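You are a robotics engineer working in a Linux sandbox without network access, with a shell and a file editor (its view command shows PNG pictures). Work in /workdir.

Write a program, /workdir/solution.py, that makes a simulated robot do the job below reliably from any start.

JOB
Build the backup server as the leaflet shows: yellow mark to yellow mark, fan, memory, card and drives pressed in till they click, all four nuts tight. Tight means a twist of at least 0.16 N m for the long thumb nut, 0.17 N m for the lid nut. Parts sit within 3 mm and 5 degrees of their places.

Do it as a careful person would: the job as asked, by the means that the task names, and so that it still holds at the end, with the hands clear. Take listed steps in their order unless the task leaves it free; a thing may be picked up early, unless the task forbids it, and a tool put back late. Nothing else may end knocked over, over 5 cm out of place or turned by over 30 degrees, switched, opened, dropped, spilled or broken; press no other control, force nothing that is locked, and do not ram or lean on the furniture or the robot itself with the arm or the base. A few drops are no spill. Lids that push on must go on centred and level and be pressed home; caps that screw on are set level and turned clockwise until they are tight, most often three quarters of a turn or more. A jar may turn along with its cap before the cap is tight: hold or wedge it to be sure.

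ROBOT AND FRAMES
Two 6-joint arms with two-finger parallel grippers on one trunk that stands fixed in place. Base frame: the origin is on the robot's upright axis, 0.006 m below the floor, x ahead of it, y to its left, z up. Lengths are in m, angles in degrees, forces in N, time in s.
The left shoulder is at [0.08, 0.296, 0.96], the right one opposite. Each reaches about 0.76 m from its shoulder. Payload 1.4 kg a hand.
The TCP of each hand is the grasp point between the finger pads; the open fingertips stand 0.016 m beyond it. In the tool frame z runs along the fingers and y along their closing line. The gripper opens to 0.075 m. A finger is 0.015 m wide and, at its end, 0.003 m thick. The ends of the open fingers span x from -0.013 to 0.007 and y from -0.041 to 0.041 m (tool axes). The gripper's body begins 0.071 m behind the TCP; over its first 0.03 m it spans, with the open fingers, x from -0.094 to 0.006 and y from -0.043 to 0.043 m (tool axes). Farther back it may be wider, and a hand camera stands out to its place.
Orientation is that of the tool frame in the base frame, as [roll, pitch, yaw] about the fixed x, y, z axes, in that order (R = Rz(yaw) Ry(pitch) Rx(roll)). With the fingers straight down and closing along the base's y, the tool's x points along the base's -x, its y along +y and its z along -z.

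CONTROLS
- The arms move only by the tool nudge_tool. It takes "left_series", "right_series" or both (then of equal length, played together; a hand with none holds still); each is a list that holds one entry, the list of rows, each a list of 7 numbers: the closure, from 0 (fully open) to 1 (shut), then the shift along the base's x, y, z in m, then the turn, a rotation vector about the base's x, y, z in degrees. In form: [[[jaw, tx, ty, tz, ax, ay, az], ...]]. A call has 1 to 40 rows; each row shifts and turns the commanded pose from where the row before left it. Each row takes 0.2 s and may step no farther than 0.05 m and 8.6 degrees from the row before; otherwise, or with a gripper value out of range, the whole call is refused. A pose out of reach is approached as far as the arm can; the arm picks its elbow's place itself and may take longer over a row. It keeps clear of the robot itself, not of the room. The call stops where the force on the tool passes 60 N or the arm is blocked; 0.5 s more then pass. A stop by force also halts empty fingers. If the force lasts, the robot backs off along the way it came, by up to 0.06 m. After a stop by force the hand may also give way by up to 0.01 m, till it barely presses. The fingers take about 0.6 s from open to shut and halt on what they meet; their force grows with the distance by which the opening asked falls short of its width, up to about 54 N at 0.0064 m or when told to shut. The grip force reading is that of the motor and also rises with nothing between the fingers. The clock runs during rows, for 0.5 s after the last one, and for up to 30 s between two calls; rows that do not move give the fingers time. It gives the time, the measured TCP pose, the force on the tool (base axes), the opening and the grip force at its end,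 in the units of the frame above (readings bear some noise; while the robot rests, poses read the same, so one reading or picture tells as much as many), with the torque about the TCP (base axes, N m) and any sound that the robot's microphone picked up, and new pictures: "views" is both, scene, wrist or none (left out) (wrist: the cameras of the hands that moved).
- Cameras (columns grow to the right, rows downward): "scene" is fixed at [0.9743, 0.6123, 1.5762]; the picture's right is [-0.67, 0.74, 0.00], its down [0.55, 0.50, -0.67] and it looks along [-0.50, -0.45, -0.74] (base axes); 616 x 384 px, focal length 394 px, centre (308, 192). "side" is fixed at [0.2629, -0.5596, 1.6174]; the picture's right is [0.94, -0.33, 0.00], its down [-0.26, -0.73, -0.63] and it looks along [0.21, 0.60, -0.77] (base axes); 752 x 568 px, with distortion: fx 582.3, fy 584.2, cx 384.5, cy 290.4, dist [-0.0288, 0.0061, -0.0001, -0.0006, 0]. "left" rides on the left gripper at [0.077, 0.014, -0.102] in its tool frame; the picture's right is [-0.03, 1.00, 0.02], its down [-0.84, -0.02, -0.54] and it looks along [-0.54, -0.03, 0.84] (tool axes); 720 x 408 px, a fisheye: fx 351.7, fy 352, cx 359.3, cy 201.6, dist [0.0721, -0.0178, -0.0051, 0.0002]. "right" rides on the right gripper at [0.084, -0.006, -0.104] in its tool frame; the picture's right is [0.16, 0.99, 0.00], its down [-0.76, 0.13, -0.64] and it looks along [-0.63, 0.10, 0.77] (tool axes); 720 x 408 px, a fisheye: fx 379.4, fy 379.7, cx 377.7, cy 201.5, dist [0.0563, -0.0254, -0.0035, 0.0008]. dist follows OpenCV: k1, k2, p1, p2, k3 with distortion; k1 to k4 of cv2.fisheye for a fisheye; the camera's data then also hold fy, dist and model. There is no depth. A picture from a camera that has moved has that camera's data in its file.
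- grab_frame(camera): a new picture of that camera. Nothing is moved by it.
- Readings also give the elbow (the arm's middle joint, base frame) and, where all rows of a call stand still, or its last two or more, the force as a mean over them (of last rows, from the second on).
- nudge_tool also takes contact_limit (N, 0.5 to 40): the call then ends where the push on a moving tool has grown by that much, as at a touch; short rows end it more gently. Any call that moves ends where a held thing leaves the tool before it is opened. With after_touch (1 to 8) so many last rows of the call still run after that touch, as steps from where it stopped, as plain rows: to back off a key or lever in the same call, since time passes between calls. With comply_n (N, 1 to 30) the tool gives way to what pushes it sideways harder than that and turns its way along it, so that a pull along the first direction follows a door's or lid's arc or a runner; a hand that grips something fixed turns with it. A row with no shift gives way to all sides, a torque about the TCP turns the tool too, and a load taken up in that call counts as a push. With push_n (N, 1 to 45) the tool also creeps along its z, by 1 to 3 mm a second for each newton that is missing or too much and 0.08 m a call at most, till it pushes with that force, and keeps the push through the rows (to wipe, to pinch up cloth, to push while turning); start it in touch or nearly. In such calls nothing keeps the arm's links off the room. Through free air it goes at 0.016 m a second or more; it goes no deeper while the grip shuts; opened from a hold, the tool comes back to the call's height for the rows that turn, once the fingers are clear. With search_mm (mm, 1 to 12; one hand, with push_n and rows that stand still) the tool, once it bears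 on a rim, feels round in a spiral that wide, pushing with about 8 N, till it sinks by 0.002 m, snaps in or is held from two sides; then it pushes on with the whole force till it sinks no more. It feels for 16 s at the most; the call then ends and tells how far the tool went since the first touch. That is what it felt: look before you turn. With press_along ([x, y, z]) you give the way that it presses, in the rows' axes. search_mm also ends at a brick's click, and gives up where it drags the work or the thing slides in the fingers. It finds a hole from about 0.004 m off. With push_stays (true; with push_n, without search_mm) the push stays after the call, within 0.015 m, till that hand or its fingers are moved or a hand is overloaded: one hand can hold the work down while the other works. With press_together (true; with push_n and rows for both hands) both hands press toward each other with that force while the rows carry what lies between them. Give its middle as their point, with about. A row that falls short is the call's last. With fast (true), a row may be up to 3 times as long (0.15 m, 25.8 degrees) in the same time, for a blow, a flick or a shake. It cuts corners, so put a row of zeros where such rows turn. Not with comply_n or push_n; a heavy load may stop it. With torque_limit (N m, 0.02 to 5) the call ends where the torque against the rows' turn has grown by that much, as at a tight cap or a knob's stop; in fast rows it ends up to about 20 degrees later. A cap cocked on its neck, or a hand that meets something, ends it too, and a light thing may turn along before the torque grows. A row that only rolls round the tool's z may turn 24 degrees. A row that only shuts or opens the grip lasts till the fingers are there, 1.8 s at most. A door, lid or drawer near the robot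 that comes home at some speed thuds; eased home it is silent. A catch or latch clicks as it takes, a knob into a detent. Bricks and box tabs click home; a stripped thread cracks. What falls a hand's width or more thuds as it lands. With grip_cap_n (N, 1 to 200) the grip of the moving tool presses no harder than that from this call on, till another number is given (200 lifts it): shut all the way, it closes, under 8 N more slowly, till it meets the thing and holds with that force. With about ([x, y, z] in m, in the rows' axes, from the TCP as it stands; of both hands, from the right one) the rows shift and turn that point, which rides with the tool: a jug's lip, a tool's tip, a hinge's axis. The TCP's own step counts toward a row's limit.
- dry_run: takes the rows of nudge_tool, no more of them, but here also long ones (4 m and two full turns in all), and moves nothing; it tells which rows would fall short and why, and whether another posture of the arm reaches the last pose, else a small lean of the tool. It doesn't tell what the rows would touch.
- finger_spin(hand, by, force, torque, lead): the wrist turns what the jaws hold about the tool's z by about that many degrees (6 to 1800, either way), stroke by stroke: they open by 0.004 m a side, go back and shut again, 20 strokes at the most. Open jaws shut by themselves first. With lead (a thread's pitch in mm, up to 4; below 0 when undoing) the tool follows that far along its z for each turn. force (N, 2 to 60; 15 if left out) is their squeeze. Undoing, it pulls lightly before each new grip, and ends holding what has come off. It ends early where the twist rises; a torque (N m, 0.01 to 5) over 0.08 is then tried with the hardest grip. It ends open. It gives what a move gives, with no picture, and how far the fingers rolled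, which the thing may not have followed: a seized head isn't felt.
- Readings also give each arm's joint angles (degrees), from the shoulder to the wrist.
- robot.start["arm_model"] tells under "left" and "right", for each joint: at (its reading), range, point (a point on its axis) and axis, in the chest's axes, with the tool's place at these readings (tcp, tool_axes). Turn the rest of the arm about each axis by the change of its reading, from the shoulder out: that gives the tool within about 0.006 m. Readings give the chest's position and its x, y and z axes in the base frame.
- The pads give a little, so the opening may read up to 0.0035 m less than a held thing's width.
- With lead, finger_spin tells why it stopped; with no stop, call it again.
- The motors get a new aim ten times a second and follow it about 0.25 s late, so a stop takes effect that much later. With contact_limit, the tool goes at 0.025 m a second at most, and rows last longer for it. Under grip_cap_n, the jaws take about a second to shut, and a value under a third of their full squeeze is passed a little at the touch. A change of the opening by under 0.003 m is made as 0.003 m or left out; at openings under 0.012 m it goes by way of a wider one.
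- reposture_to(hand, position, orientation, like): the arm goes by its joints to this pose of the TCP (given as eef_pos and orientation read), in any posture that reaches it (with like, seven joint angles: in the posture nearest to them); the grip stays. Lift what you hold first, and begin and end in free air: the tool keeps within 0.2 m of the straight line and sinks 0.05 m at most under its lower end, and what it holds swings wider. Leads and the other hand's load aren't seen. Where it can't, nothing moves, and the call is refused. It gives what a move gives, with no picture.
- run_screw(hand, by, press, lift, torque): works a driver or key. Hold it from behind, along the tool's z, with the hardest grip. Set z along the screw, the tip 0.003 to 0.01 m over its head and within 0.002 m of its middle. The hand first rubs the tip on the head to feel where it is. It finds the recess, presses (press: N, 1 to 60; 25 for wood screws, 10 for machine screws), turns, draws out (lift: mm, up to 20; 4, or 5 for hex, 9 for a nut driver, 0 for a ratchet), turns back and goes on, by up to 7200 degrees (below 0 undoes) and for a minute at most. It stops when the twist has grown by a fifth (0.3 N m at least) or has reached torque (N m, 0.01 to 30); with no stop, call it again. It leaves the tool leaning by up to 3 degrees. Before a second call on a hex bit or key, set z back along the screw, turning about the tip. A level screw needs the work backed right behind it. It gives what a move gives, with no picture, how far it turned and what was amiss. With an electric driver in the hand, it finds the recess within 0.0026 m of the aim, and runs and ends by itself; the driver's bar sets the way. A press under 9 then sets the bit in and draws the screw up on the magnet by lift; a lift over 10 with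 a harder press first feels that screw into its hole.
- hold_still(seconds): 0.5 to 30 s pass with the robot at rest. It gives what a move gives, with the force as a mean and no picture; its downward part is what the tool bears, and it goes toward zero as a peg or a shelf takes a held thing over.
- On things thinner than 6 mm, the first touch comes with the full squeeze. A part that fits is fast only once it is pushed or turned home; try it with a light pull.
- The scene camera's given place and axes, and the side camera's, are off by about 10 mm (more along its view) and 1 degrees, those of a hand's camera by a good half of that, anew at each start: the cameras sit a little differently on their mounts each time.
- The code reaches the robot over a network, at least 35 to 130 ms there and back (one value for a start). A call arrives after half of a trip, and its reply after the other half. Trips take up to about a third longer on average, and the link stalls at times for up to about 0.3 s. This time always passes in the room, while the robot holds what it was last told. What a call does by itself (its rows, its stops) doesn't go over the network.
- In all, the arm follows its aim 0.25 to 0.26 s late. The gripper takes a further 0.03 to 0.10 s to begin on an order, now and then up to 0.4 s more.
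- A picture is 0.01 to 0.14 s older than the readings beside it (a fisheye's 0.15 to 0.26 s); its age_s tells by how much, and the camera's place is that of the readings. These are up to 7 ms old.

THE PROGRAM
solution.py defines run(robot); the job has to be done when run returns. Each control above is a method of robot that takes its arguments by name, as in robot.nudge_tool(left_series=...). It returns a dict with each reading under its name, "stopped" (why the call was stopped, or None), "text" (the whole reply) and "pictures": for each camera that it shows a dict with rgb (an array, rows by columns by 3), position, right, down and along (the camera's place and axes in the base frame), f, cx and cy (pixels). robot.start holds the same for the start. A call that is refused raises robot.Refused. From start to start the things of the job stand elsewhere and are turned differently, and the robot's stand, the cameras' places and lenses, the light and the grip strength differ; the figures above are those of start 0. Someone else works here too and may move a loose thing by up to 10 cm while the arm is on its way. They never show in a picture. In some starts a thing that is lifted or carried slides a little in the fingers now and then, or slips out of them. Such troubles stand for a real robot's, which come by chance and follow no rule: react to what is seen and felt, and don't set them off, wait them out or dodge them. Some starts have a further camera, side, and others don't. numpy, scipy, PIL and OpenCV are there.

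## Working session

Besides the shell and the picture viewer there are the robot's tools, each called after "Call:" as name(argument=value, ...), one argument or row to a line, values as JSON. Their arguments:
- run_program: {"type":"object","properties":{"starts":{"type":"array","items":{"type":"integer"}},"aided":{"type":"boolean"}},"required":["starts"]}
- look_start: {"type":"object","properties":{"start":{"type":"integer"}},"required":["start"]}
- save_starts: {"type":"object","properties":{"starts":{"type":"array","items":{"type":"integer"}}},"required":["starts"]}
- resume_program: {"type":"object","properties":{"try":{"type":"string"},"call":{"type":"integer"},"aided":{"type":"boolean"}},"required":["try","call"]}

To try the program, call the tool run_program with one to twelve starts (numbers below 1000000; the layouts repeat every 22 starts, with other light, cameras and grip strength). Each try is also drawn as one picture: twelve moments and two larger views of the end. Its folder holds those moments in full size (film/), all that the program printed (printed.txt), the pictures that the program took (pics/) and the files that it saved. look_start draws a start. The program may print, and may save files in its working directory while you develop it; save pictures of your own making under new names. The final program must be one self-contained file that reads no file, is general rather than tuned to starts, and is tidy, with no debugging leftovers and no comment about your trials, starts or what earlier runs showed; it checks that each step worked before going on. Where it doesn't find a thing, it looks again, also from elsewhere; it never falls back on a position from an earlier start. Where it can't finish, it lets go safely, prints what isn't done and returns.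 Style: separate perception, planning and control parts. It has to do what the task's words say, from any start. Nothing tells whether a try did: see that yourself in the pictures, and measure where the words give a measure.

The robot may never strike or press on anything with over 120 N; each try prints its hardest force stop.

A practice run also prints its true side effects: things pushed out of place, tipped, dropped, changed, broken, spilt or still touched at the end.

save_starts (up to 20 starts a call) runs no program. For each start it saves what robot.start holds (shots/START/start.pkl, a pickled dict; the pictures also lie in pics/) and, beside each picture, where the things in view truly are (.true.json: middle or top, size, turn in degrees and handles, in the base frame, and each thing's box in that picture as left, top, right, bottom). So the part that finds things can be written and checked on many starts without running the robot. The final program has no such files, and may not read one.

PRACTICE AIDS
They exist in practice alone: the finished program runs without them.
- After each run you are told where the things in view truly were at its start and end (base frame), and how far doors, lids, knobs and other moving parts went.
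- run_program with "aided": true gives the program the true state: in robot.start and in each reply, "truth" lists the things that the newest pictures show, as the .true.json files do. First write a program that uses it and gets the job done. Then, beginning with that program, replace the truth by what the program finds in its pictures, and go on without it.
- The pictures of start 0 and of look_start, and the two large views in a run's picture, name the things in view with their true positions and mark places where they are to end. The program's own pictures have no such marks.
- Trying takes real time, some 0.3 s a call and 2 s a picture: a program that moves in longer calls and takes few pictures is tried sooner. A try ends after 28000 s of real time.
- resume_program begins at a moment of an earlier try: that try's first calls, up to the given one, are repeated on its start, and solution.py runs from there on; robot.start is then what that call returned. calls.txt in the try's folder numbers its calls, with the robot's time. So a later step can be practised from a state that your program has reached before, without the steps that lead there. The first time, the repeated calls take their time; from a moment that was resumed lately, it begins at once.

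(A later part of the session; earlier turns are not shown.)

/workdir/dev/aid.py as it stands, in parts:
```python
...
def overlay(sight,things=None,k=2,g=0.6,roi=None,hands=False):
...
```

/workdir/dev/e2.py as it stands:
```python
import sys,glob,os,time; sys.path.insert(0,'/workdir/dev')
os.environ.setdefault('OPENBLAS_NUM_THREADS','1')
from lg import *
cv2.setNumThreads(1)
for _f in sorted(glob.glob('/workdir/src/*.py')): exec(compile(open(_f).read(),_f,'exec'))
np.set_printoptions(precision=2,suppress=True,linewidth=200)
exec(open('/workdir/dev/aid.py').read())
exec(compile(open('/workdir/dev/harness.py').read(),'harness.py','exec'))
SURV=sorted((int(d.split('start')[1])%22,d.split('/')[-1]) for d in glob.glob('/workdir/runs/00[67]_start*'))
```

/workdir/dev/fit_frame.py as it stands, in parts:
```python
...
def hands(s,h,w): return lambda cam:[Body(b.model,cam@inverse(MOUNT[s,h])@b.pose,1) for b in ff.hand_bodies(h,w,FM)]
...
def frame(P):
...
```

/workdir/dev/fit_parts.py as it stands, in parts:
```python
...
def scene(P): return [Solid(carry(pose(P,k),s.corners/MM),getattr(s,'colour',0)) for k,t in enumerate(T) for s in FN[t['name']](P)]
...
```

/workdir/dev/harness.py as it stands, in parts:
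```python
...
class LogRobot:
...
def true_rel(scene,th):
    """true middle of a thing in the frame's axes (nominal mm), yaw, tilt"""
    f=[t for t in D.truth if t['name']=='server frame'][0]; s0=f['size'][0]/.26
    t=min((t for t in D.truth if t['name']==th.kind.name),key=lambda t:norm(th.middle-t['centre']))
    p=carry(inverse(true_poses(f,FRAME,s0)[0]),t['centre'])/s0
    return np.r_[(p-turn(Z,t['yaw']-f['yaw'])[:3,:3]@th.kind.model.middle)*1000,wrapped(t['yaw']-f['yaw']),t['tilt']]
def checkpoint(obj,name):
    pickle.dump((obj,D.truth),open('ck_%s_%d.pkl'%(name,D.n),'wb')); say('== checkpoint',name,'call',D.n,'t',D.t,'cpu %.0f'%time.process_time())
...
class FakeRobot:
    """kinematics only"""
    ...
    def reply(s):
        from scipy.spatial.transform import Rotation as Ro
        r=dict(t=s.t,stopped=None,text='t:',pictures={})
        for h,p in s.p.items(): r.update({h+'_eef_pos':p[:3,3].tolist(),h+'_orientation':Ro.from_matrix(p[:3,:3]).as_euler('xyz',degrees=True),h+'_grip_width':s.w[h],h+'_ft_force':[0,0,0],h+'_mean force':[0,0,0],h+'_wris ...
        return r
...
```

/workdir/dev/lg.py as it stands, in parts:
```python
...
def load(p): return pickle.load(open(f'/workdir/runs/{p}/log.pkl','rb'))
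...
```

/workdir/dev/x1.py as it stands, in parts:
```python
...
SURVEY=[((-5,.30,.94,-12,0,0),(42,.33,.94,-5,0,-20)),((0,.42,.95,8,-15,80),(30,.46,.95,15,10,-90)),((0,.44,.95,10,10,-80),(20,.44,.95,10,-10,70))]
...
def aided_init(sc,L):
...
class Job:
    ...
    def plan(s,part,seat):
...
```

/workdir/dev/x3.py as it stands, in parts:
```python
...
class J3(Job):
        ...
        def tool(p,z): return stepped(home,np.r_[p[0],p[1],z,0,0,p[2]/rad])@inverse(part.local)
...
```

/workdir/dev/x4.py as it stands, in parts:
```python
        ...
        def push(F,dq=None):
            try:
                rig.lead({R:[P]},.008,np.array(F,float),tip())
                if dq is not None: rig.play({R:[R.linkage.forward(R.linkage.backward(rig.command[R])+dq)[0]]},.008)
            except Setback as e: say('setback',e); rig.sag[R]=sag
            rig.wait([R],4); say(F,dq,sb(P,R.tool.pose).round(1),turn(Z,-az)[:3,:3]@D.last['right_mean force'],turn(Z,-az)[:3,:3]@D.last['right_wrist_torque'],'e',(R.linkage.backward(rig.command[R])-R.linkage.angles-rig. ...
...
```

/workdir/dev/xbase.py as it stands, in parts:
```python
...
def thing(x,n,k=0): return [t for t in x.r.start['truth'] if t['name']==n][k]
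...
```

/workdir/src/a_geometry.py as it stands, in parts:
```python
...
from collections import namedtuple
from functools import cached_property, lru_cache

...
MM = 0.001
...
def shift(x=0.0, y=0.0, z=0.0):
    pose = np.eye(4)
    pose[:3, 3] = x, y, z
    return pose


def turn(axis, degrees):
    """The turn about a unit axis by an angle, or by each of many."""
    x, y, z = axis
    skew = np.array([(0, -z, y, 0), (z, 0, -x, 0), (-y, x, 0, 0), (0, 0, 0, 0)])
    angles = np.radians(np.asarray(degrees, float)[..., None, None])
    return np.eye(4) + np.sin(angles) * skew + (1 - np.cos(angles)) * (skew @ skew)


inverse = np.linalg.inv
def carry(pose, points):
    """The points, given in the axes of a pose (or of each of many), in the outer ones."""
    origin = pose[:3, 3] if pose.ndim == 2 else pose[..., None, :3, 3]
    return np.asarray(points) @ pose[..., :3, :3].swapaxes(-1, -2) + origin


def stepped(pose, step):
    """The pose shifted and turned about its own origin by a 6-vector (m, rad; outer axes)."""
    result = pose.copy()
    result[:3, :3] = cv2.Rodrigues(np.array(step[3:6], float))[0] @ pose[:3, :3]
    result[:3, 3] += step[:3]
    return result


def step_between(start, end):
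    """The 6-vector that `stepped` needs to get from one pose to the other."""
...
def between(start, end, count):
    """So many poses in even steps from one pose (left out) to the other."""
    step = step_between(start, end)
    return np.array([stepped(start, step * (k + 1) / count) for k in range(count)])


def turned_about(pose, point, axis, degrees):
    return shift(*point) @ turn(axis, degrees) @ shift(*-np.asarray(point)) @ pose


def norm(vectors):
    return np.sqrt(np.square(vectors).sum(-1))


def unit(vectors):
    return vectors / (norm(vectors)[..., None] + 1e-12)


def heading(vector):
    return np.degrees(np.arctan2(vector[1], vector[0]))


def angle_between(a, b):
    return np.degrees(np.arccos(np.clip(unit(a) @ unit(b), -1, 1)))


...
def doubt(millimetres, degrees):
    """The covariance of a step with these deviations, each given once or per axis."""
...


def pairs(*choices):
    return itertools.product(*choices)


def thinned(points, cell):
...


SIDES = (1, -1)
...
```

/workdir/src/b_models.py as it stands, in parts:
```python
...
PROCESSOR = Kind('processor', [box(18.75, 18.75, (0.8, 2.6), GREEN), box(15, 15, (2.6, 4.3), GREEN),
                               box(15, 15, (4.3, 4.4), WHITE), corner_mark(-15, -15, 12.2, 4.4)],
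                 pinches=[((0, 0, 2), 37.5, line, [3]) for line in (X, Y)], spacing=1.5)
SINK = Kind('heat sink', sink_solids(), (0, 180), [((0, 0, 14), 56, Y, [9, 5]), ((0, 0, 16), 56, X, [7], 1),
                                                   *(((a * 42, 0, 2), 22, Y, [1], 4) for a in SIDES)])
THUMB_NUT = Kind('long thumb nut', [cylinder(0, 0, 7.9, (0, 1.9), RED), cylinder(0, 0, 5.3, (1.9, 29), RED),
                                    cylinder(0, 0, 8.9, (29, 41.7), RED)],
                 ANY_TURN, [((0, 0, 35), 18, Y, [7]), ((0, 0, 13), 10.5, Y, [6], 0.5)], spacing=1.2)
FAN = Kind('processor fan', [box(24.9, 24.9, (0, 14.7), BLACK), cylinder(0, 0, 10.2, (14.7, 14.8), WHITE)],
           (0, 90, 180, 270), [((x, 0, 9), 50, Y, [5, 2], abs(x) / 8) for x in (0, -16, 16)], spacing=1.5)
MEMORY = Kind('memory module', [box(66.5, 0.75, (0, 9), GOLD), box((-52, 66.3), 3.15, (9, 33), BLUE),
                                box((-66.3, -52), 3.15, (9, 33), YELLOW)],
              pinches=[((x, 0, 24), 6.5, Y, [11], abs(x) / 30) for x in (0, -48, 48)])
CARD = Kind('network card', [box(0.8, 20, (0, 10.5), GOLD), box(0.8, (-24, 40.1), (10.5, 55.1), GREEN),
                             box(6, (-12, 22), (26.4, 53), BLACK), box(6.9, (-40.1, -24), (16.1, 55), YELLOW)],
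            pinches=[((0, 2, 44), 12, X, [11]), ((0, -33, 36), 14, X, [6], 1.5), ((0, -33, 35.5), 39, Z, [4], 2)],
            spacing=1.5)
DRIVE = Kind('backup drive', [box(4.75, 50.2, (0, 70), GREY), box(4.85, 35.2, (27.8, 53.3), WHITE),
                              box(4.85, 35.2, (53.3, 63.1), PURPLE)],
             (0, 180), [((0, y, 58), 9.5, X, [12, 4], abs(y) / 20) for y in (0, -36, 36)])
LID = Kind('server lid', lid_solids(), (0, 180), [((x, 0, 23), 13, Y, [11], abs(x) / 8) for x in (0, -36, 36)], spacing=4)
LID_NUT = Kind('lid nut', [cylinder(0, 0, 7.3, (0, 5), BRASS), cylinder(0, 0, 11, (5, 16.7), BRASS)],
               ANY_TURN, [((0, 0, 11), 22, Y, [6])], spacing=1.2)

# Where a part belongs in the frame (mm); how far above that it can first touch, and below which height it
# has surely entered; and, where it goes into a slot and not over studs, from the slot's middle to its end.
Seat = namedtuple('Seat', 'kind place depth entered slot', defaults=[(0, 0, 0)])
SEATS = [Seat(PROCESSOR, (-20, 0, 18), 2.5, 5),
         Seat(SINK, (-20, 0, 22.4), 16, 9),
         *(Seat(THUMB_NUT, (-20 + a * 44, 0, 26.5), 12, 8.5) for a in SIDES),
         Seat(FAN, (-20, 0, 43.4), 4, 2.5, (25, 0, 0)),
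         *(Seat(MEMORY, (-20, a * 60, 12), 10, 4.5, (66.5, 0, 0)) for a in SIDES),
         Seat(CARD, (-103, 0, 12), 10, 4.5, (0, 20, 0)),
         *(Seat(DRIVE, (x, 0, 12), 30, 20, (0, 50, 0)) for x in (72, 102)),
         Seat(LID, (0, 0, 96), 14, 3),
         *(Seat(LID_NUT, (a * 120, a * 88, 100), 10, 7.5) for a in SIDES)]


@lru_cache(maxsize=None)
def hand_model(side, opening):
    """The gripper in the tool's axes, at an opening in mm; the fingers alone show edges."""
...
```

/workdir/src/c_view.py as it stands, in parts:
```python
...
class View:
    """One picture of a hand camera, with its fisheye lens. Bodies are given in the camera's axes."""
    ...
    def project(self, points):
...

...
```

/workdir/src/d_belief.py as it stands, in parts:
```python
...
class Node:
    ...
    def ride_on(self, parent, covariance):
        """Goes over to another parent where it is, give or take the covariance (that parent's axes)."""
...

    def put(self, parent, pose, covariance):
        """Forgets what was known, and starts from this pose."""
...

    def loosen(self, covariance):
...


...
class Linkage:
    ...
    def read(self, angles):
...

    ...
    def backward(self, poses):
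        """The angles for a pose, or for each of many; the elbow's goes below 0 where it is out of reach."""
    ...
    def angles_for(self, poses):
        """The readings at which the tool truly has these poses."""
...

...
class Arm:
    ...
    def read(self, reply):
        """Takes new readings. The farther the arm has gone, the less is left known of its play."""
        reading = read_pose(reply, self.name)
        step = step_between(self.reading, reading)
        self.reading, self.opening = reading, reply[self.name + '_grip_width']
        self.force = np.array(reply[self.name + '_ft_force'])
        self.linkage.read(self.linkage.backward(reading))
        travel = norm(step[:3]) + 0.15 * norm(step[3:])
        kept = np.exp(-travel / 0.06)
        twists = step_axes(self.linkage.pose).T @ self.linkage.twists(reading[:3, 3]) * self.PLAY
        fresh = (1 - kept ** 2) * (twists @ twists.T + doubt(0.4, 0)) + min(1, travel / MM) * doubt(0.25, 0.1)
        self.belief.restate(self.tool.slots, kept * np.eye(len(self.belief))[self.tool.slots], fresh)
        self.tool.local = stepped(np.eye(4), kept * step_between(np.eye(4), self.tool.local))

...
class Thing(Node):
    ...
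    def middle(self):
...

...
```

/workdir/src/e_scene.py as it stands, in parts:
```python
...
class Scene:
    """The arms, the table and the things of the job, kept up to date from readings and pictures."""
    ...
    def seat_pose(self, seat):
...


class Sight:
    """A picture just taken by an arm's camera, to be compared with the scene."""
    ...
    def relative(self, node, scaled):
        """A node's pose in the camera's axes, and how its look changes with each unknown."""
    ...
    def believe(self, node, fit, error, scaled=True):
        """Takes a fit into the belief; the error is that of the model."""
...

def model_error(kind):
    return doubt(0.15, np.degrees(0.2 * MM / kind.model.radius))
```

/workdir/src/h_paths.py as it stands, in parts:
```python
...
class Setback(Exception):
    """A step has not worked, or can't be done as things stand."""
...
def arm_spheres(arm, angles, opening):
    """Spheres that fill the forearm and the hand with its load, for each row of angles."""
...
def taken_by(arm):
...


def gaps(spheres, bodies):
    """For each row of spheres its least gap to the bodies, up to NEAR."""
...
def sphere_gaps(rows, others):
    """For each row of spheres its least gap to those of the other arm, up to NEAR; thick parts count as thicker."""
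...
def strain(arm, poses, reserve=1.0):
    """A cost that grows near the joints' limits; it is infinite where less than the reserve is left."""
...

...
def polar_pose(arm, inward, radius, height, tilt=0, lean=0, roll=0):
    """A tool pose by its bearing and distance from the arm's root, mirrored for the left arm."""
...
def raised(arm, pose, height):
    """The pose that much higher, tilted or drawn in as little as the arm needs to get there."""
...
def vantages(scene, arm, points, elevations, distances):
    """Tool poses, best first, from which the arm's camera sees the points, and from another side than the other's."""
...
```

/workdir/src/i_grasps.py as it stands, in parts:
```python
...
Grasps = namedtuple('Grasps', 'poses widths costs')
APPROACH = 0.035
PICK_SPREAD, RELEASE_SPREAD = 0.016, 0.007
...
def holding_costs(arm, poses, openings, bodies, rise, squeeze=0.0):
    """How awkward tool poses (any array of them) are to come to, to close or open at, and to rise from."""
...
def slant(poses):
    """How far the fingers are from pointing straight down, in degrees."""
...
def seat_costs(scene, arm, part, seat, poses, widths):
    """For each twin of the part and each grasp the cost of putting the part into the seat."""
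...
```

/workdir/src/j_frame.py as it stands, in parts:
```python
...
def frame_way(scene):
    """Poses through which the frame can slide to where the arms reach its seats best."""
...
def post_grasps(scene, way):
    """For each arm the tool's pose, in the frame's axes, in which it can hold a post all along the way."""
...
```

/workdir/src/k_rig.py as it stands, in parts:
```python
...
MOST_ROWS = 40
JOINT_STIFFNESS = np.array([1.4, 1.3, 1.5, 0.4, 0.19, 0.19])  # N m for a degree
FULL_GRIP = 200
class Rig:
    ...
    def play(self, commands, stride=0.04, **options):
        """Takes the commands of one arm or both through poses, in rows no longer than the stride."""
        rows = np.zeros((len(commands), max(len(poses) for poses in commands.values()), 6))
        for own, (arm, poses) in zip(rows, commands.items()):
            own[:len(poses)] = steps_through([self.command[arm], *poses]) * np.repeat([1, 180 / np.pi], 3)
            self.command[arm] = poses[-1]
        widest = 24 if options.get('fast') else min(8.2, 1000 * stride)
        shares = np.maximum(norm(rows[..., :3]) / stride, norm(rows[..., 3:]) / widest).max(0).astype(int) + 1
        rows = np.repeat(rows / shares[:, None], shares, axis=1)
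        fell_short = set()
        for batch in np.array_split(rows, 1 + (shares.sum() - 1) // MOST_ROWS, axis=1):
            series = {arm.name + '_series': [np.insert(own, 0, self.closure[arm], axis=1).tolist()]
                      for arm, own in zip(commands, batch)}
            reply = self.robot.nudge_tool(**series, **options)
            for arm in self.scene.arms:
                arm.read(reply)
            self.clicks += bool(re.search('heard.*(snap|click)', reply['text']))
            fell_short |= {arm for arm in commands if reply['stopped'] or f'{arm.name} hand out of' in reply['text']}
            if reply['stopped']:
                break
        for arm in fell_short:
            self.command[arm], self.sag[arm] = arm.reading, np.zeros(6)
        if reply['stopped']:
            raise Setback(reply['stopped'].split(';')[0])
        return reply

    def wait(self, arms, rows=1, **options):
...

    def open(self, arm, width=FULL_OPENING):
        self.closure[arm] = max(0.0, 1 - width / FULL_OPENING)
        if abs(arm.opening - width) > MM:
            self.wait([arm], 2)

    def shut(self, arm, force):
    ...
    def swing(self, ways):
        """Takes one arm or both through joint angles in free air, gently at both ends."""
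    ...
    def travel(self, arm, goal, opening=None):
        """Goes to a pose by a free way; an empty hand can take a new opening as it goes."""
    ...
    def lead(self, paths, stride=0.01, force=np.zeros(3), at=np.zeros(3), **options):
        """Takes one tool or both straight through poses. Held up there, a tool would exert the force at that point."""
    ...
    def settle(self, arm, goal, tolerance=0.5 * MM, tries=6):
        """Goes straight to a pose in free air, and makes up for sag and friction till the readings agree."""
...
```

```bash
cd /workdir && python - <<'EOF'
import re
def sub(f,a,b):
    s=open(f).read(); assert a in s,(f,a); open(f,'w').write(s.replace(a,b))
sub('src/k_rig.py','[1.4, 1.3, 1.5, 0.4, 0.19, 0.19]','[1.4, 1.3, 1.5, 0.19, 0.19, 0.19]')
sub('src/k_rig.py',"widest = 24 if options.get('fast')","widest = 16 if options.get('fast')")
s=open('src/b_models.py').read()
a=s.index('# Where a part belongs'); b=s.index('@lru_cache(maxsize=None)\ndef hand_model')
s=s[:a]+'''# Where a part belongs in the frame (mm); how far above that it can first touch, and below which height it
# has surely entered; whether it clicks; and, where it goes into a slot, the way from its middle to its end.
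Seat = namedtuple('Seat', 'kind place depth entered clicks slot', defaults=[False, (0, 0, 0)])
SEATS = [Seat(PROCESSOR, (-20, 0, 18), 2.5, 5),
         Seat(SINK, (-20, 0, 22.4), 14.5, 10),
         *(Seat(THUMB_NUT, (-20 + a * 44, 0, 26.5), 11, 8.3) for a in SIDES),
         Seat(FAN, (-20, 0, 43.4), 4, 2.8, True),
         *(Seat(MEMORY, (-20, a * 60, 12), 10, 6, True, (66.5, 0, 0)) for a in SIDES),
         Seat(CARD, (-103, 0, 12), 10, 6, True, (0, 20, 0)),
         *(Seat(DRIVE, (x, 0, 12), 30, 24, True, (0, 50, 0)) for x in (72, 102)),
         Seat(LID, (0, 0, 96), 13, 3),
         *(Seat(LID_NUT, (a * 120, a * 88, 100), 9.6, 7.5) for a in SIDES)]


'''+s[b:]
open('src/b_models.py','w').write(s)
sub('src/e_scene.py','''

def model_error(kind):''','''
    def track(self, thing, leeway):
        """Brings a thing's pose up to date, and tells whether it was seen."""
        fit, moved = self.fit(thing), self.fit(thing, leeway)
        if moved.score > max(fit.score + 0.07, 0.6) and moved.count > max(0.7 * fit.count, 25):
            thing.loosen(leeway)
            fit = moved
        if fit.score > 0.5:
            self.believe(thing, fit, model_error(thing.kind))
        return fit.score > 0.5


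def model_error(kind):''')
sub('src/k_rig.py','''    def open(self, arm, width''','''    def sights(self, arms):
        pictures = self.wait(arms, views='wrist')['pictures']
        return [Sight(self.scene, arm, pictures[arm.name]) for arm in arms]

    def look(self, arms, things):
        """Brings things up to date from new pictures, and gives those that were seen."""
        slid, askew = doubt((10, 10, 0), (0, 0, 4)), doubt(3, 4)
        return {thing for sight, thing in pairs(self.sights(arms), things)
                if sight.track(thing, slid if thing.parent is self.scene.table else askew)}

    def open(self, arm, width''')
EOF
cat > src/m_hands.py <<'EOF'


# =============================================================================
# Control: taking things and letting them go
# =============================================================================

GRIP_FORCES = {PROCESSOR: 12}
PADS = np.array([0, 0, 0.008])
FINGERTIPS = FINGER_REACH * Z


class Hands:
    """What the hands can do with the things of the job."""

    def __init__(self, rig):
        self.rig, self.scene = rig, rig.scene

    def park(self, arm):
        pose = polar_pose(arm, -35, 0.25, 0.99)
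        if norm(step_between(arm.tool.pose, pose)[:3]) > 0.03:
            self.rig.travel(arm, pose)

    def watch(self, arm, points):
        """Brings a free hand's camera to where it sees the points, and tells whether there was such a place."""
        for pose in itertools.islice(vantages(self.scene, arm, points, (22, 35, 50), (0.16, 0.2, 0.25, 0.32)), 6):
            with suppress(Setback):
                self.rig.travel(arm, pose, FULL_OPENING)
                return True
        return False

    def reach_for(self, hold, part):
        """Puts the open fingers round a part, looking on the way."""
        rig, arm = self.rig, hold.arm
        planned = part.pose
        rig.travel(arm, planned @ hold.pose @ shift(z=-APPROACH), hold.width + PICK_SPREAD)
        if not rig.look([arm], [part]) and part.parent is self.scene.table:
            part.parent = None
            raise Setback(f'the {part.kind.name} is no longer where it was')
        if norm(step_between(planned, part.pose)[:3]) > 0.02:
            raise Setback(f'the {part.kind.name} has been moved')
        rig.settle(arm, part.pose @ hold.pose @ shift(z=-0.8 * APPROACH), 1.5 * MM, 3)
        rig.settle(arm, part.pose @ hold.pose @ shift(z=-6 * MM), 1.5 * MM, 2)
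        rig.look([arm], [part])
        rig.settle(arm, part.pose @ hold.pose, 0.6 * MM, 4)
        if norm(step_between(arm.tool.pose, part.pose @ hold.pose)[:3]) > 5 * MM:
            self.withdraw(arm)
            raise Setback(f'the fingers do not get round the {part.kind.name}')

    def grip(self, hold, part):
        """Shuts the fingers on a part, and opens them again unless they find it as wide as it should be."""
        arm = hold.arm
        self.rig.shut(arm, GRIP_FORCES.get(part.kind, FULL_GRIP))
        if not max(hold.width - 5 * MM, 1.5 * MM) < arm.opening < hold.width + 2.5 * MM:
            self.rig.open(arm, hold.width + PICK_SPREAD)
            self.withdraw(arm)
            part.loosen(doubt(4, 8))
            raise Setback(f'the fingers have missed the {part.kind.name}')

    def adopt(self, arm, part):
        """Takes it that the part rides in the hand from now on, squared up by the pads."""
        local = inverse(arm.tool.pose) @ part.pose
        faces = local[:3, :3] * np.sign(local[1, :3])
        face = unit(Y - local[1, 2] * local[:3, 2]) if part.kind.round else faces[:, faces[1].argmax()]
        pinched = PADS - face * ((PADS - local[:3, 3]) @ face)
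        if abs(face @ local[:3, 2]) > 0.7:
            pinched = PADS
        local = shift(y=-pinched[1]) @ turned_about(local, pinched, unit(np.cross(face, Y)), angle_between(face, Y))
        part.put(arm.tool, arm.tool.pose @ local, doubt((2, 0.5, 2), (1.5, 3, 1)))
        arm.load = part

    def pick(self, hold, part):
        arm = hold.arm
        self.park(self.scene.other(arm))
        self.reach_for(hold, part)
        self.grip(hold, part)
        self.adopt(arm, part)
        self.rig.lead({arm: [raised(arm, arm.tool.pose, height) for height in (0.018, 0.036)]}, 0.007)
        self.check_load(arm)

    def check_load(self, arm):
        """Sees how the part sits in the fingers, if it still does."""
        part = arm.load
        part.loosen(doubt((1.5, 0.1, 1.5), (0.5, 3, 0.3)))
        if not self.rig.look([arm], [part]):
            part.loosen(doubt((6, 0.5, 6), (2, 20, 2)))
            self.rig.look([arm], [part])
        if arm.opening < 1.2 * MM:
            arm.load = part.parent = None
            raise Setback(f'the {part.kind.name} has slipped out of the fingers')

    def let_go(self, arm, support):
        """Leaves the part to what now bears it."""
        part = arm.load
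        self.rig.lead({arm: [arm.tool.pose]})
        part.ride_on(support, doubt(1, 1.5))
        arm.load = None
        self.rig.open(arm, arm.opening + RELEASE_SPREAD + 2 * MM)
        self.withdraw(arm)

    def withdraw(self, arm):
        """Draws the fingers back along their length, as far as the arm can."""
        poses = arm.tool.pose @ np.array([shift(z=-share * APPROACH) for share in (0.4, 0.8, 1.1)])
        self.rig.lead({arm: poses[:max(1, np.isfinite(strain(arm, poses, 0)).sum())]})

    def press_on(self, arm, point, forces):
        """Presses down at a point that the hand or its load touches, harder and harder till something clicks."""
        rig, pose, before = self.rig, arm.tool.pose, self.rig.clicks
        try:
            for force in forces:
                rig.lead({arm: [pose]}, 0.008, -force * Z, point)
                if rig.clicks > before or pose[2, 3] - arm.tool.pose[2, 3] > (8 + 0.2 * force) * MM:
                    break
        finally:
            rig.lead({arm: [pose]}, 0.03)
        return rig.clicks > before
EOF
cat > src/n_fitting.py <<'EOF'


# =============================================================================
# Control: fitting a part into its seat
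# =============================================================================

TOUCH = 3.0
PRESSES = 12, 22, 32, 42, 50


def offset(place=(0, 0, 0), spin=(0, 0, 0)):
    return np.r_[place, spin].astype(float)


def star_strokes(count, radius):
    """Aims, each with no shove, that criss-cross a growing circle and turn a part of that radius to and fro."""
    for k in range(count):
        reach = min(1 + 0.15 * k, 3.2) * MM
        yield offset(reach * turn(Z, 153 * k)[:3, 0], 0.4 * reach * np.sin(1.9 * k) / radius * Z), np.zeros(3)


def slot_strokes(count, radius, along, tilt):
    """Aims to and fro across a slot, each with a shove (N) towards the end at which the part dips."""
    for k in range(count):
        across = (-1) ** k * min(1.2 + 0.2 * k, 3) * MM * np.cross(Z, along)
        yield offset(across, tilt + 0.6 * MM * np.sin(1.9 * k) / radius * Z), 0.3 * (k % 8) * along


class Fitting:
    """A part that goes with a hand, and its seat. Offsets are steps from home, in the frame's axes."""

    def __init__(self, hands, arm, part, seat, twin):
        self.hands, self.rig, self.scene = hands, hands.rig, hands.scene
        self.arm, self.part, self.seat, self.twin = arm, part, seat, twin
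        self.depth, self.entered = np.array([seat.depth, seat.entered]) * MM * self.scene.scale
        self.radius = norm(part.kind.model.corners[:, :2]).max()
        self.watchers = [arm]

    def offset(self):
        return step_between(self.twin, inverse(self.scene.seat_pose(self.seat)) @ self.part.pose)

    def tool_at(self, aim, height):
        return self.scene.seat_pose(self.seat) @ shift(z=height) @ stepped(self.twin, aim) @ inverse(self.part.local)

    def look(self):
        self.part.loosen(doubt((0.4, 0.1, 0.4), (0.4, 1, 0.2)))
        self.scene.frame.loosen(doubt((0.2, 0.2, 0), (0, 0, 0.1)))
        return len(self.rig.look(self.watchers, [self.scene.frame, self.part])) == 2

    def come_over(self):
        """Brings the part over its seat, and the other hand's camera to the side of it."""
        self.rig.travel(self.arm, self.tool_at(offset(), self.depth + 0.02))
        skin = self.part.kind.model.skin
        foot = thinned(skin[skin[:, 2] < skin[:, 2].min() + MM], self.radius / 2)
        foot = (foot + MM * (unit(foot * (1, 1, 0)) - Z)) * self.scene.scale
        other = self.scene.other(self.arm)
        if self.hands.watch(other, carry(shift(z=self.depth + 5 * MM) @ self.scene.seat_pose(self.seat) @ self.twin, foot)):
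            self.watchers.append(other)
        self.part.loosen(doubt((2, 0.1, 2), (0.5, 3, 0.3)))

    def land(self, aim):
        """Lowers the part, looking twice on the way, till it bears lightly on what is below."""
        lowest = self.depth + self.radius * norm(aim[3:])
        for height, tries in (8 * MM, 2), (2 * MM, 4):
            if not self.look():
                raise Setback(f'the {self.part.kind.name} cannot be seen over its seat')
            self.rig.settle(self.arm, self.tool_at(aim, lowest + height), 0.7 * MM, tries)
        self.rig.lead({self.arm: [self.tool_at(aim, self.depth - 2 * MM)]}, 0.003)
        self.bear(aim, -TOUCH * Z)

    def bear(self, aim, force):
        """Leads the part to an offset at its present height, where it presses with a force (the frame's axes)."""
        pose = self.tool_at(aim, self.offset()[2])
        self.rig.lead({self.arm: [pose]}, 0.004, self.scene.frame.pose[:3, :3] @ force, self.part.pose[:3, 3])

    def rub(self, strokes, until):
        """Slides the part about till it has sunk to a height, with as much drag as its friction needs."""
        drag, bias = 0.6, offset()
        for aim, shove in strokes:
            here = self.offset()
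            if here[2] < until or norm(here[:2]) > 6 * MM:
                return
            way = unit((aim - here)[:3] * (1, 1, 0))
            self.bear(aim + bias, drag * way + shove - TOUCH * Z)
            miss = (aim - self.offset())[:3] * (1, 1, 0)
            drag = np.clip(drag + 0.15 * miss @ way / MM, 0, 3)
            bias = np.clip(bias + offset(0.3 * miss), -3 * MM, 3 * MM)

    def sink(self):
        """Takes the part, once it has entered, as far down as it goes under a light push."""
        heights = [np.inf, self.offset()[2]]
        for k in range(14):
            self.bear(self.offset() * (0.7, 0.7, 0, 0, 0, 0.5), 0.5 * turn(Z, 153 * k)[:3, 0] - 1.5 * TOUCH * Z)
            heights.append(self.offset()[2])
            if heights[-3] - heights[-1] < 0.7 * MM:
                return

    def enter(self):
        """Feels the part into its seat; where it doesn't go, lifts it and begins anew."""
        for attempt in range(4):
            slot = (-1) ** attempt * np.array(self.seat.slot) * MM
            along = unit(slot)
            tilt = np.cross(Z, along) * 1.5 * MM / (norm(slot) + MM)
            self.land(offset(-1.5 * MM * along, tilt))
            self.rub(slot_strokes(16, self.radius, along, tilt) if slot.any() else star_strokes(22, self.radius), self.entered)
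            if self.offset()[2] < self.entered:
                self.sink()
            self.look()
            if self.offset()[2] < self.entered and norm(self.offset()[:2]) < 2.2 * MM:
                return
            self.rig.lead({self.arm: [shift(z=self.depth + 0.016 - self.offset()[2]) @ self.arm.tool.pose]}, 0.005)
        raise Setback(f'the {self.part.kind.name} does not go into its seat')

    def lay(self):
        """Stands the fingertips on the rim of the seat, so that the part between them can drop in."""
        self.land(offset())
        for _ in range(4):
            self.look()
            if norm(self.offset()[:2]) < 0.5 * MM:
                return
            self.rub([(offset(), np.zeros(3))] * 3, -np.inf)
EOF
cat > src/o_nuts.py <<'EOF'


# =============================================================================
# Control: running a nut down its stud
# =============================================================================

PITCH = 0.8 * MM
RUNNING_GRIP = 30


class Spanner:
    """A hand that turns a nut clockwise, stroke by stroke. Its angles count about the stud."""

    def __init__(self, hands, nut, seat):
        self.hands, self.rig, self.scene = hands, hands.rig, hands.scene
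        self.nut, self.seat = nut, seat
        self.hold, self.angles = widest_stroke(self.scene, nut, seat)
        self.arm = self.hold.arm
        self.height = self.seen_height()

    def seen_height(self):
        return (inverse(self.scene.seat_pose(self.seat)) @ self.nut.pose)[2, 3]

    def tool_at(self, angles):
        return self.scene.seat_pose(self.seat) @ shift(z=max(self.height, 0)) @ turn(Z, angles) @ self.hold.pose

    def twist(self, angles, **options):
        """Turns through the angles, bearing down a little, and gives the twist (N m) that is left against it."""
        self.rig.lead({self.arm: self.tool_at(angles)}, 0.04, -1.5 * Z, self.arm.tool.pose[:3, 3], **options)
        return self.arm.torque[2]

    def stroke(self, grip):
        """Grips, turns, lets go and swings back. Gives the twist that was met."""
        rig, arm = self.rig, self.arm
        rig.shut(arm, grip)
        if abs(arm.opening - self.hold.width) > 4 * MM:
            raise Setback(f'the fingers have missed the {self.nut.kind.name}')
        met = self.twist(self.angles[1:], fast=True)
        self.height -= PITCH * np.ptp(self.angles) / 360
        rig.open(arm, self.hold.width + PICK_SPREAD)
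        rig.lead({arm: self.tool_at(self.angles[::-1])}, 0.04, fast=True)
        rig.settle(arm, self.tool_at(self.angles[0]), 1.5 * MM, 2)
        return met

    def come_on(self):
        self.hands.park(self.scene.other(self.arm))
        self.rig.travel(self.arm, self.tool_at(self.angles[0]) @ shift(z=-APPROACH), self.hold.width + PICK_SPREAD)
        self.rig.look([self.arm], [self.scene.frame, self.nut])
        self.height = self.seen_height()
        for back in 0.7 * APPROACH, 0:
            self.rig.settle(self.arm, self.tool_at(self.angles[0]) @ shift(z=-back), MM, 2)
EOF
cat >> src/i_grasps.py <<'EOF'


def widest_stroke(scene, nut, seat):
    """The hold on a nut, and the falling angles about its stud, with which a hand can turn it farthest at a go."""
    bodies, pinch = scene.bodies(without=[nut]), nut.kind.pinches[0]
    angles, options = np.arange(720, 0, -15), []
    for arm, lean in pairs(scene.arms, (0, 8, 16)):
        tips = (pinch.middle[2] * scene.scale - pinch.bites[0]) * MM
        hold = Hold(arm, shift(z=tips) @ turn(Y, 180 - lean) @ shift(z=-FINGER_REACH), pinch.width * scene.scale * MM)
        poses = scene.seat_pose(seat) @ turn(Z, angles) @ hold.pose
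        costs = holding_costs(arm, poses, hold.width + PICK_SPREAD, bodies, 0.01)
        for first, last in itertools.combinations(range(len(angles)), 2):
            options.append((costs[first:last + 1].sum() / 3 - (last - first), hold, angles[first:last + 1]))
    cost, hold, angles = min(options, key=lambda option: option[0])
    if not np.isfinite(cost):
        raise Setback(f'no hand can turn the {nut.kind.name}')
    return hold, angles
EOF
python - <<'EOF'
def sub(f,a,b):
    s=open(f).read(); assert a in s,(f,a); open(f,'w').write(s.replace(a,b))
sub('/workdir/src/i_grasps.py',"APPROACH = 0.035","Hold = namedtuple('Hold', 'arm pose width')\nAPPROACH = 0.035")
sub('/workdir/src/a_geometry.py',"from functools","from contextlib import suppress\nfrom functools")
sub('/workdir/src/d_belief.py',"self.force = np.array(reply[self.name + '_ft_force'])","self.force, self.torque = np.array(reply[self.name + '_ft_force']), np.array(reply[self.name + '_wrist_torque'])")
EOF
cd dev; cat t1.py t3.py | head -60; ls sc
```

```text
from e2 import *
def track(run,verbose=False,cb=None):
    L=[e for e in load(run) if e[0] in('start','survey')]; sc=Scene(L[0][1]); T=truth_of(sc,all_truth(L)); s0=T[sc.frame]['size'][0]/.26; z0=T[sc.frame]['centre'][2]-.055*s0
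    S={}
    for th in(sc.frame,sc.board):
        p=true_poses(T[th],th.kind,s0)[0]; p[2,3]=.74; th.put(sc.table,p,doubt((1,1,3*(th is sc.frame)),(0,0,.5)))
    for rnd in(0,1):
      for i,(tag,r,c) in enumerate(L):
        for a in sc.arms: a.read(r)
        for a in sc.arms:
            s=Sight(sc,a,r['pictures'][a.name]); o=[]
            if rnd==0: f=s.fit_fingers(); S.setdefault('fing',[]).append(f.score); o.append('fing %.2f'%f.score)
            for th in sc.things[:2 if rnd==0 else None]:
                if th not in T: continue
                if not th.found:
                    best=None
                    if not s.view.inside(s.view.project(carry(inverse(a.camera.pose),T[th]['centre']))): continue
                    for p in true_poses(T[th],th.kind,sc.scale):
                        p[2,3]+=sc.table.pose[2,3]-z0; th.put(sc.table,p,doubt(3,(6,6,10))); f=s.fit(th)
                        if best is None or f.score>best[0].score: best=f,p
                    f,p=best; th.put(sc.table,p,doubt(3,(6,6,10)))
                    if f.score<.6 or f.share<.7: th.parent=None; continue
                else: f=s.fit(th)
                if f.share>.35 and f.count>25:
                    if rnd: S.setdefault(th.kind.name,[]).append(f.score)
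                    o.append('%s %.2f/%.1f'%(th.kind.name.split()[-1][:4],f.score,f.share))
                    if f.score>.5: s.believe(th,f,model_error(th.kind))
            if verbose: print(i,a.name[0],' '.join(o))
            if cb and rnd: cb(i,s)
    print(run,'sc %.3f/%.3f z %.1f'%(sc.scale,s0,(sc.table.pose[2,3]-z0)*1000),sc.arms[0].linkage.offsets.values.round(1),sc.arms[1].linkage.offsets.values.round(1),'miss',[t.kind.name for t in sc.things if not t.found],'err %.1f'%max(norm(t.middle-T[t]['centre'])*1000 for t in sc.parts if t.found))
    return sc,S
if __name__=='__main__':
    ims=[]; t=time.time()
    track(SURV[int(sys.argv[1])][1],True,lambda i,s:ims.append(overlay(s,hands=True)))
    print(time.time()-t); mont([ims[k] for k in(7,9)],1,g=1)
from x1 import *
import x1
x1.say=print
os.makedirs('sc',exist_ok=True)
for lay in map(int,sys.argv[1:]):
    L=[e[1] for e in load(SURV[lay][1]) if e[0] in('start','survey')]; sc=Scene(L[0]); aided_init(sc,L); t=time.time()
    way=frame_way(sc); print(lay,'way',*[np.r_[p[:2,3],heading(p[:,0])] for p in way],'%.1f'%(time.time()-t),building_costs(sc,np.array(way)))
    try: G=post_grasps(sc,way); print('posts',*[np.r_[p[:3,3],slant(p)] for p in G.values()],'%.1f'%(time.time()-t))
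    except Setback as e: print(e)
    sc.frame.put(sc.table,way[-1],doubt(0,0))
    j=Job.__new__(Job); j.scene=sc
    for a in sc.arms: a.linkage.read(a.linkage.backward(polar_pose(a,-35,.25,.99)))
    for part,seat in zip(sc.parts,SEATS):
        try:
            arm,g,w=j.plan(part,seat); st=route(sc,arm,part.pose@g@shift(z=-APPROACH),.075)
        except Setback as e: print(part.kind.name,e)
        part.put(sc.frame,sc.seat_pose(seat),doubt(0,0))
    print('%.1f'%(time.time()-t))
```

```bash
cd /workdir && cat >> src/i_grasps.py <<'EOF'


def touch_on(scene, part, seat):
    """The hold in which shut fingertips stand best on the top of a part, crosswise if it is narrow."""
    top = shift(z=part.kind.model.corners[:, 2].max() * scene.scale)
    poses = top @ turn(Z, range(0, 360, 15))[:, None] @ turn(Y, range(150, 211, 10)) @ shift(z=-FINGER_REACH)
    poses, bodies = poses.reshape(-1, 4, 4), scene.bodies(without=[part])
    costs = np.array([holding_costs(arm, part.pose @ poses, 0.0, bodies, 0.02) for arm in scene.arms])
    costs += np.square(slant(poses) / 12) + 2 * np.square(poses[:, :3, 0] @ unit(np.array(seat.slot, float)))
    if not np.isfinite(costs.min()):
        raise Setback(f'no hand gets to the top of the {part.kind.name}')
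    side, index = np.unravel_index(costs.argmin(), costs.shape)
    return Hold(scene.arms[side], poses[index], 0.0)
EOF
cat >> src/m_hands.py <<'EOF'

    def touch(self, hold, part):
        """Stands the shut fingertips on a part."""
        rig, arm = self.rig, hold.arm
        self.park(self.scene.other(arm))
        rig.travel(arm, part.pose @ hold.pose @ shift(z=-0.02), 0.04)
        rig.look([arm], [self.scene.frame, part])
        rig.shut(arm, FULL_GRIP)
        rig.settle(arm, shift(z=4 * MM) @ part.pose @ hold.pose, MM, 4)
        rig.lead({arm: [shift(z=-3 * MM) @ part.pose @ hold.pose]}, 0.003)
EOF
cat > dev/logs.py <<'EOF'
# dev logging by wrapping
def wrap(cls,name):
    def deco(f):
        old=getattr(cls,name); setattr(cls,name,lambda s,*a,**k:f(s,lambda:old(s,*a,**k),*a,**k))
    return deco
D.o=[]; D.bear=[]; D.pics=True
def short(th): return th.kind.name.split()[-1][:5]
@wrap(Sight,'believe')
def _(s,go,node,f,*a,**k):
    if isinstance(node,Thing): D.o.append('%s:%s %.2f/%d d%.1f'%(s.arm.name[0],short(node),f.score,f.count,norm(sb(s.relative(node,1)[0],f.pose)[:3])))
    return go()
@wrap(Rig,'sights')
def _(s,go,arms):
    D.sights=go(); pickle.dump(s.scene,open('sc_%d.pkl'%D.n,'wb')); return D.sights
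@wrap(Rig,'look')
def _(s,go,arms,things):
    D.o=[]; r=go(); say('  #%d look'%D.n,*D.o,*['MISS '+short(t) for t in things if t not in r])
    for si in D.sights: cv2.imwrite('o_%d%s.jpg'%(D.n,si.arm.name[0]),overlay(si,[t for t in things if t.found],k=2)[...,::-1])
    return r
def mmdeg(o): return np.r_[o[:3]*1e3,np.degrees(o[3:])].round(1)
def true_off(sc,part,seat):
    try: return (true_rel(sc,part)-np.r_[seat.place,0,0]).round(1)
    except Exception: return None
def flush():
    if D.bear:
        with open('rub.txt','a') as f: print('#%d'%D.n,'\n',np.array2string(np.array(D.bear).round(1).T,max_line_width=400),file=f)
        say('     strokes',len(D.bear),'z',' '.join('%.1f'%b[2] for b in D.bear)); D.bear=[]
@wrap(Fitting,'look')
def _(s,go):
    flush(); b=mmdeg(s.offset()); r=go(); say('     was',b[:3],'est',mmdeg(s.offset()),'true',true_off(s.scene,s.part,s.seat)); return r
@wrap(Fitting,'bear')
def _(s,go,aim,force):
    go(); D.bear.append(np.r_[mmdeg(s.offset()),aim[:2]*1e3,force[:2],s.arm.force[2]])
@wrap(Hands,'watch')
def _(s,go,arm,points):
    t=time.process_time(); r=go(); e=arm.camera.pose[:3,3]-points.mean(0); o=s.scene.other(arm).camera.pose[:3,3]-points.mean(0)
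    say('  vantage',r,'el %.0f d %.2f apart %.0f cpu %.1f'%(90-angle_between(e,Z),norm(e),angle_between(e,o),time.process_time()-t)); return r
@wrap(Hands,'grip')
def _(s,go,hold,part):
    say('  miss',sb(part.pose@hold.pose,hold.arm.tool.pose).round(1)); go(); say('  width %.1f/%.1f'%(hold.arm.opening*1e3,hold.width*1e3),D.last[hold.arm.name+'_gripper_force'])
@wrap(Rig,'lead')
def _(s,go,paths,stride=0,force=np.zeros(3),*a,**k):
    r=go()
    if norm(force)>8:
        for arm,p in paths.items(): say('     press',force[2],sb(p[-1],arm.tool.pose).round(1),arm.force)
    return r
@wrap(Spanner,'twist')
def _(s,go,angles,**k):
    T0=s.arm.torque[2]; r=go(); say('     twist %.0f'%np.ptp(angles),'T %.2f>%.2f'%(T0,r),'lag',sb(s.tool_at(angles[-1]),s.arm.tool.pose).round(1),'h %.1f'%(s.height*1e3),'grip',D.last[s.arm.name+'_gripper_force'],'t',D.t); return r
EOF
cat > dev/x5.py <<'EOF'
from x1 import *
exec(compile(open('/workdir/dev/logs.py').read(),'logs.py','exec'))
Scene.overhang=lambda s,poses:0.30-carry(poses,FRAME.model.corners*s.scale)[...,0].min(-1)
class J5(Job):
    def __init__(s,robot):
        Job.__init__(s,robot); s.hands=Hands(s.rig)
    def survey(s):
        sc=s.scene; L=[s.rig.robot.start]
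        for pp in SURVEY:
            s.rig.swing({a:[a.linkage.angles,a.linkage.backward(polar_pose(a,*p))] for a,p in zip(sc.arms,pp)})
            L.append(s.rig.wait(sc.arms,views='wrist'))
        aided_init(sc,L)
    def drag(s):
        sc=s.scene; rig=s.rig; fr=sc.frame; way=frame_way(sc); say('way',*[np.r_[p[:2,3],heading(p[:,0])] for p in way])
        G=post_grasps(sc,way)
        for a in sc.arms: s.hands.park(a)
        for a,g in G.items():
            rig.travel(a,shift(z=.03)@fr.pose@g@shift(z=-APPROACH),.04); rig.look([a],[fr])
        for a,g in G.items(): rig.settle(a,fr.pose@g,MM,4)
        for a in G: rig.shut(a,25)
        P=[p for a,b in zip(way,way[1:]) for p in between(a,b,int(norm(step_between(a,b)*(1,1,1,0,0,.15))/.008)+1)]
        rig.lead({a:[p@inverse(way[0])@a.tool.pose for p in P] for a in G})
        fr.put(sc.table,shift(z=fr.pose[2,3]-way[-1][2,3])@way[-1],doubt((10,10,0),(0,0,3)))
        rig.lead({a:[a.tool.pose] for a in G})
        for a in G: rig.open(a,.04)
        for a in G: rig.lead({a:[raised(a,a.tool.pose,.07)]}); rig.look([a],[fr])
        for a in sc.arms: s.hands.park(a); rig.look([a],[fr,sc.board])
    def screw(s,part,seat):
        sp=Spanner(s.hands,part,seat); say('  spanner',sp.arm.name,'span',np.ptp(sp.angles),'lean',slant(sp.hold.pose)); sp.come_on()
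        for k in range(16):
            if sp.stroke(RUNNING_GRIP)>.17 and sp.height<1.5*MM or sp.height<-1.5*MM: break
            if k%4==1: s.rig.wait([sp.arm],views='wrist'); say('     true',true_off(s.scene,part,seat))
        s.rig.shut(sp.arm,FULL_GRIP); a=sp.angles[0]
        for d in(2,4,8,20): sp.twist(np.array([a-d]))
        s.rig.open(sp.arm,sp.hold.width+PICK_SPREAD); sp.twist(np.array([a-30])); s.rig.lead({sp.arm:[sp.tool_at(a-30)]})
        s.hands.withdraw(sp.arm); part.put(s.scene.frame,s.scene.seat_pose(seat),doubt((.5,.5,3),1)); s.report(sp.arm,part,seat)
    def report(s,arm,part,seat):
        s.rig.look([arm],[s.scene.frame,part]); say('  => %s'%part.kind.name,'est',sb(np.eye(4),inverse(s.scene.seat_pose(seat))@part.pose)[:3].round(1),'true',true_off(s.scene,part,seat),'clicks',s.rig.clicks)
    def fit(s,part,seat):
        sc=s.scene; H=s.hands; hold=Hold(*s.plan(part,seat)); arm=hold.arm
        H.pick(hold,part); c0=s.rig.clicks
        c=seat_costs(sc,arm,part,seat,inverse(part.local)[None],np.array([hold.width]))[:,0]
        F=Fitting(H,arm,part,seat,part.kind.twins[c.argmin()]); F.come_over(); s.F=F; checkpoint(s,'ov%d'%SEATS.index(seat))
        if part.kind is PROCESSOR: F.lay()
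        else: F.enter()
        if seat.clicks and s.rig.clicks==c0 and not(part.kind is DRIVE and seat.place[0]>100): H.press_on(arm,carry(arm.tool.pose,PADS),PRESSES)
        H.let_go(arm,sc.frame); s.report(arm,part,seat)
        if seat.clicks and s.rig.clicks==c0:
            h=touch_on(sc,part,seat); H.touch(h,part); H.press_on(h.arm,carry(h.arm.tool.pose,FINGERTIPS),PRESSES); H.withdraw(h.arm); s.report(h.arm,part,seat)
        if part.kind is PROCESSOR:
            h=touch_on(sc,part,seat); H.touch(h,part); part.ride_on(h.arm.tool,doubt(0,0)); F=Fitting(H,h.arm,part,seat,np.eye(4))
            F.rub(list(star_strokes(14,F.radius))[6:],-np.inf); flush(); s.rig.lead({h.arm:[h.arm.tool.pose]}); part.put(sc.frame,sc.seat_pose(seat),doubt(1.5,2)); H.withdraw(h.arm); s.rig.open(h.arm); s.report(h.arm,part,seat)
        if part.kind.round: checkpoint(s,'sc%d'%SEATS.index(seat)); s.screw(part,seat)
    def build(s,ks):
        for k in ks:
            part,seat=s.scene.parts[k],SEATS[k]
            if not part.found or (k in(3,12) and s.scene.parts[k-1].parent is s.scene.frame) or (k in(11,12) and s.scene.parts[10].parent is not s.scene.frame) or (k in(2,3,4) and s.scene.parts[1].parent is not s.scene.frame): continue
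            try: s.fit(part,seat)
            except Setback as e:
                flush(); say('SETBACK',part.kind.name,e)
                for a in s.scene.arms:
                    if a.load:
                        with suppress(Setback): s.rig.lead({a:[raised(a,a.tool.pose,.04)]}); s.hands.park(a)
                        a.load=part.parent=None; s.rig.open(a)
            checkpoint(s,'p%d'%k)
@guarded
def run(robot):
    j=J5(robot); j.survey(); checkpoint(j,'survey'); j.drag(); checkpoint(j,'drag'); j.build(range(13))
EOF
cat > dev/t4.py <<'EOF'
from x5 import *
import x5,x1
x5.say=x1.say=lambda *a:None if a[0].startswith('  ') and 'vant' not in a[0] and 'spanner' not in a[0] else print(*a); x5.checkpoint=lambda *a:print('t %.0f'%D.t,'calls',D.n,'cpu %.0f'%time.process_time()) if a[1][0]=='p' else 0
L=[e[1] for e in load(SURV[int(sys.argv[1])][1]) if e[0] in('start','survey')]; sc=Scene(L[0]); aided_init(sc,L); os.chdir('/tmp')
j=J5.__new__(J5); j.scene=sc; j.rig=Rig(LogRobot(FakeRobot(sc)),sc); j.hands=Hands(j.rig)
Rig.look=lambda s,a,t:set(t)
@wrap(Hands,'reach_for')
def _(s,go,hold,part): D.width=hold.width; go()
@wrap(Spanner,'come_on')
def _(s,go): D.width=s.hold.width; go()
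@wrap(Hands,'let_go')
def _(s,go,arm,sup): s.rig.lead({arm:[j.F.tool_at(offset(),0)]}); go()
Fitting.sink=lambda s:s.rig.lead({s.arm:[s.tool_at(offset(),0)]})
j.drag(); j.build(range(13))
EOF
cd dev && python t4.py 8
```

```text
scale 1.033/1.038 z 1.4 miss []
way [ 0.58  0.03 92.23] [ 0.58  0.03 92.23] [ 0.4   0.03 86.23]
plan processor cost 1.3 right slant 0.0 0.0
  vantage True el 22 d 0.32 apart 99 cpu 0.1
t 99 calls 44 cpu 7
plan heat sink cost 1.0 right slant 0.0 0.0
  vantage True el 22 d 0.32 apart 100 cpu 0.2
t 133 calls 62 cpu 7
plan long thumb nut cost 0.7 right slant 0.0 0.0
  vantage True el 22 d 0.25 apart 91 cpu 0.2
  spanner left span 225 lean 0.0
t 220 calls 106 cpu 8
plan processor fan cost 1.2 right slant 0.0 0.0
  vantage True el 22 d 0.32 apart 99 cpu 0.2
t 270 calls 134 cpu 8
plan memory module cost 1.0 right slant 0.0 0.0
  vantage True el 22 d 0.32 apart 98 cpu 0.1
t 327 calls 162 cpu 9
plan memory module cost 2.7 right slant 10.0 10.0
  vantage True el 35 d 0.32 apart 90 cpu 0.1
t 383 calls 190 cpu 9
plan network card cost 1.0 right slant 0.0 0.0
  vantage True el 50 d 0.25 apart 44 cpu 0.3
t 438 calls 218 cpu 10
plan backup drive cost 3.9 right slant 21.0 20.0
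  vantage True el 22 d 0.25 apart 68 cpu 0.1
t 488 calls 245 cpu 10
plan backup drive cost 19.2 right slant 60.0 60.0
  vantage True el 50 d 0.25 apart 80 cpu 0.1
t 545 calls 271 cpu 11
plan server lid cost 0.8 left slant 10.0 10.0
  vantage True el 50 d 0.25 apart 83 cpu 0.1
t 573 calls 288 cpu 11
SETBACK lid nut no plan
t 573 calls 288 cpu 11
SETBACK lid nut no plan
t 573 calls 288 cpu 12
```

```bash
cd /workdir/dev && cat > t6.py <<'EOF'
from x5 import *
import x1; x1.say=lambda *a:0
L=[e[1] for e in load(SURV[8][1]) if e[0] in('start','survey')]; scene=sc=Scene(L[0]); aided_init(sc,L)
sc.frame.put(sc.table,frame_way(sc)[-1],doubt(0,0)); arm,other=sc.arms
other.linkage.read(other.linkage.angles_for(shift(*sc.seat_pose(SEATS[0])[:3,3]+.04*Z)@turn(Y,180))); other.opening=.04
middle=sc.seat_pose(SEATS[0])[:3,3]+.01*Z; distances=(.16,.2,.25,.32); elevations=(22,35,50)
bearings = turn(Z, np.arange(0, 360, 20))[:, None] @ turn(Y, 90 + np.array(elevations)) @ turn(Z, -90)
eyes = (shift(*middle) @ bearings.reshape(-1, 1, 4, 4) @ np.array([shift(z=-d) for d in distances])).reshape(-1, 4, 4)
for pan,tl in((0,-13),(0,-23),(0,5),(35,-13),(-35,-13),(35,13),(-35,13)):
    tools = (eyes[:, None] @ turn(Z, np.arange(0, 360, 30)) @ turn(Y,pan)@turn(X, tl) @ inverse(arm.camera.local)).reshape(-1,4,4)
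    ok=np.isfinite(strain(arm,tools)); n=lambda:ok.reshape(18,3,4,12).sum((0,1,3)); a=n()
    sp=arm_spheres(arm, arm.linkage.angles_for(tools[ok]), FULL_OPENING); g=gaps(sp,sc.bodies()+[TRUNK])>.02; ok[ok]=g; b=n()
    ok[ok]=sphere_gaps(sp[g],taken_by(other)+(0,0,-.015,.005))>.02; print(pan,tl,a,b,n(),View(L[0]['pictures']['left']).project(carry(inverse(tools[0]@arm.camera.local),middle)))
print([(p.kind.name,p.middle) for p in sc.parts[-2:]])
EOF
python t6.py
```

```text
0 -13 [178 160 140 119] [33 68 67 63] [ 0  0  2 35] [366.2  108.75]
0 -23 [182 170 149 129] [61 64 72 70] [ 0  0  7 45] [366.2   40.08]
0 5 [154 146 128 110] [ 0 42 61 52] [ 0  0  0 12] [366.2  230.58]
35 -13 [156 147 128 111] [37 56 72 68] [ 0  0  9 39] [123.21 118.68]
-35 -13 [168 152 133 101] [51 70 69 48] [ 0  0  5 23] [609.19 118.68]
35 13 [148 140 128 104] [ 9 36 61 54] [ 0  0  0 13] [123.21 274.92]
-35 13 [139 132 124 107] [18 46 59 46] [0 0 0 6] [609.19 274.92]
[('lid nut', array([0.41, 0.1 , 0.74])), ('lid nut', array([ 0.43, -0.06,  0.74]))]
```

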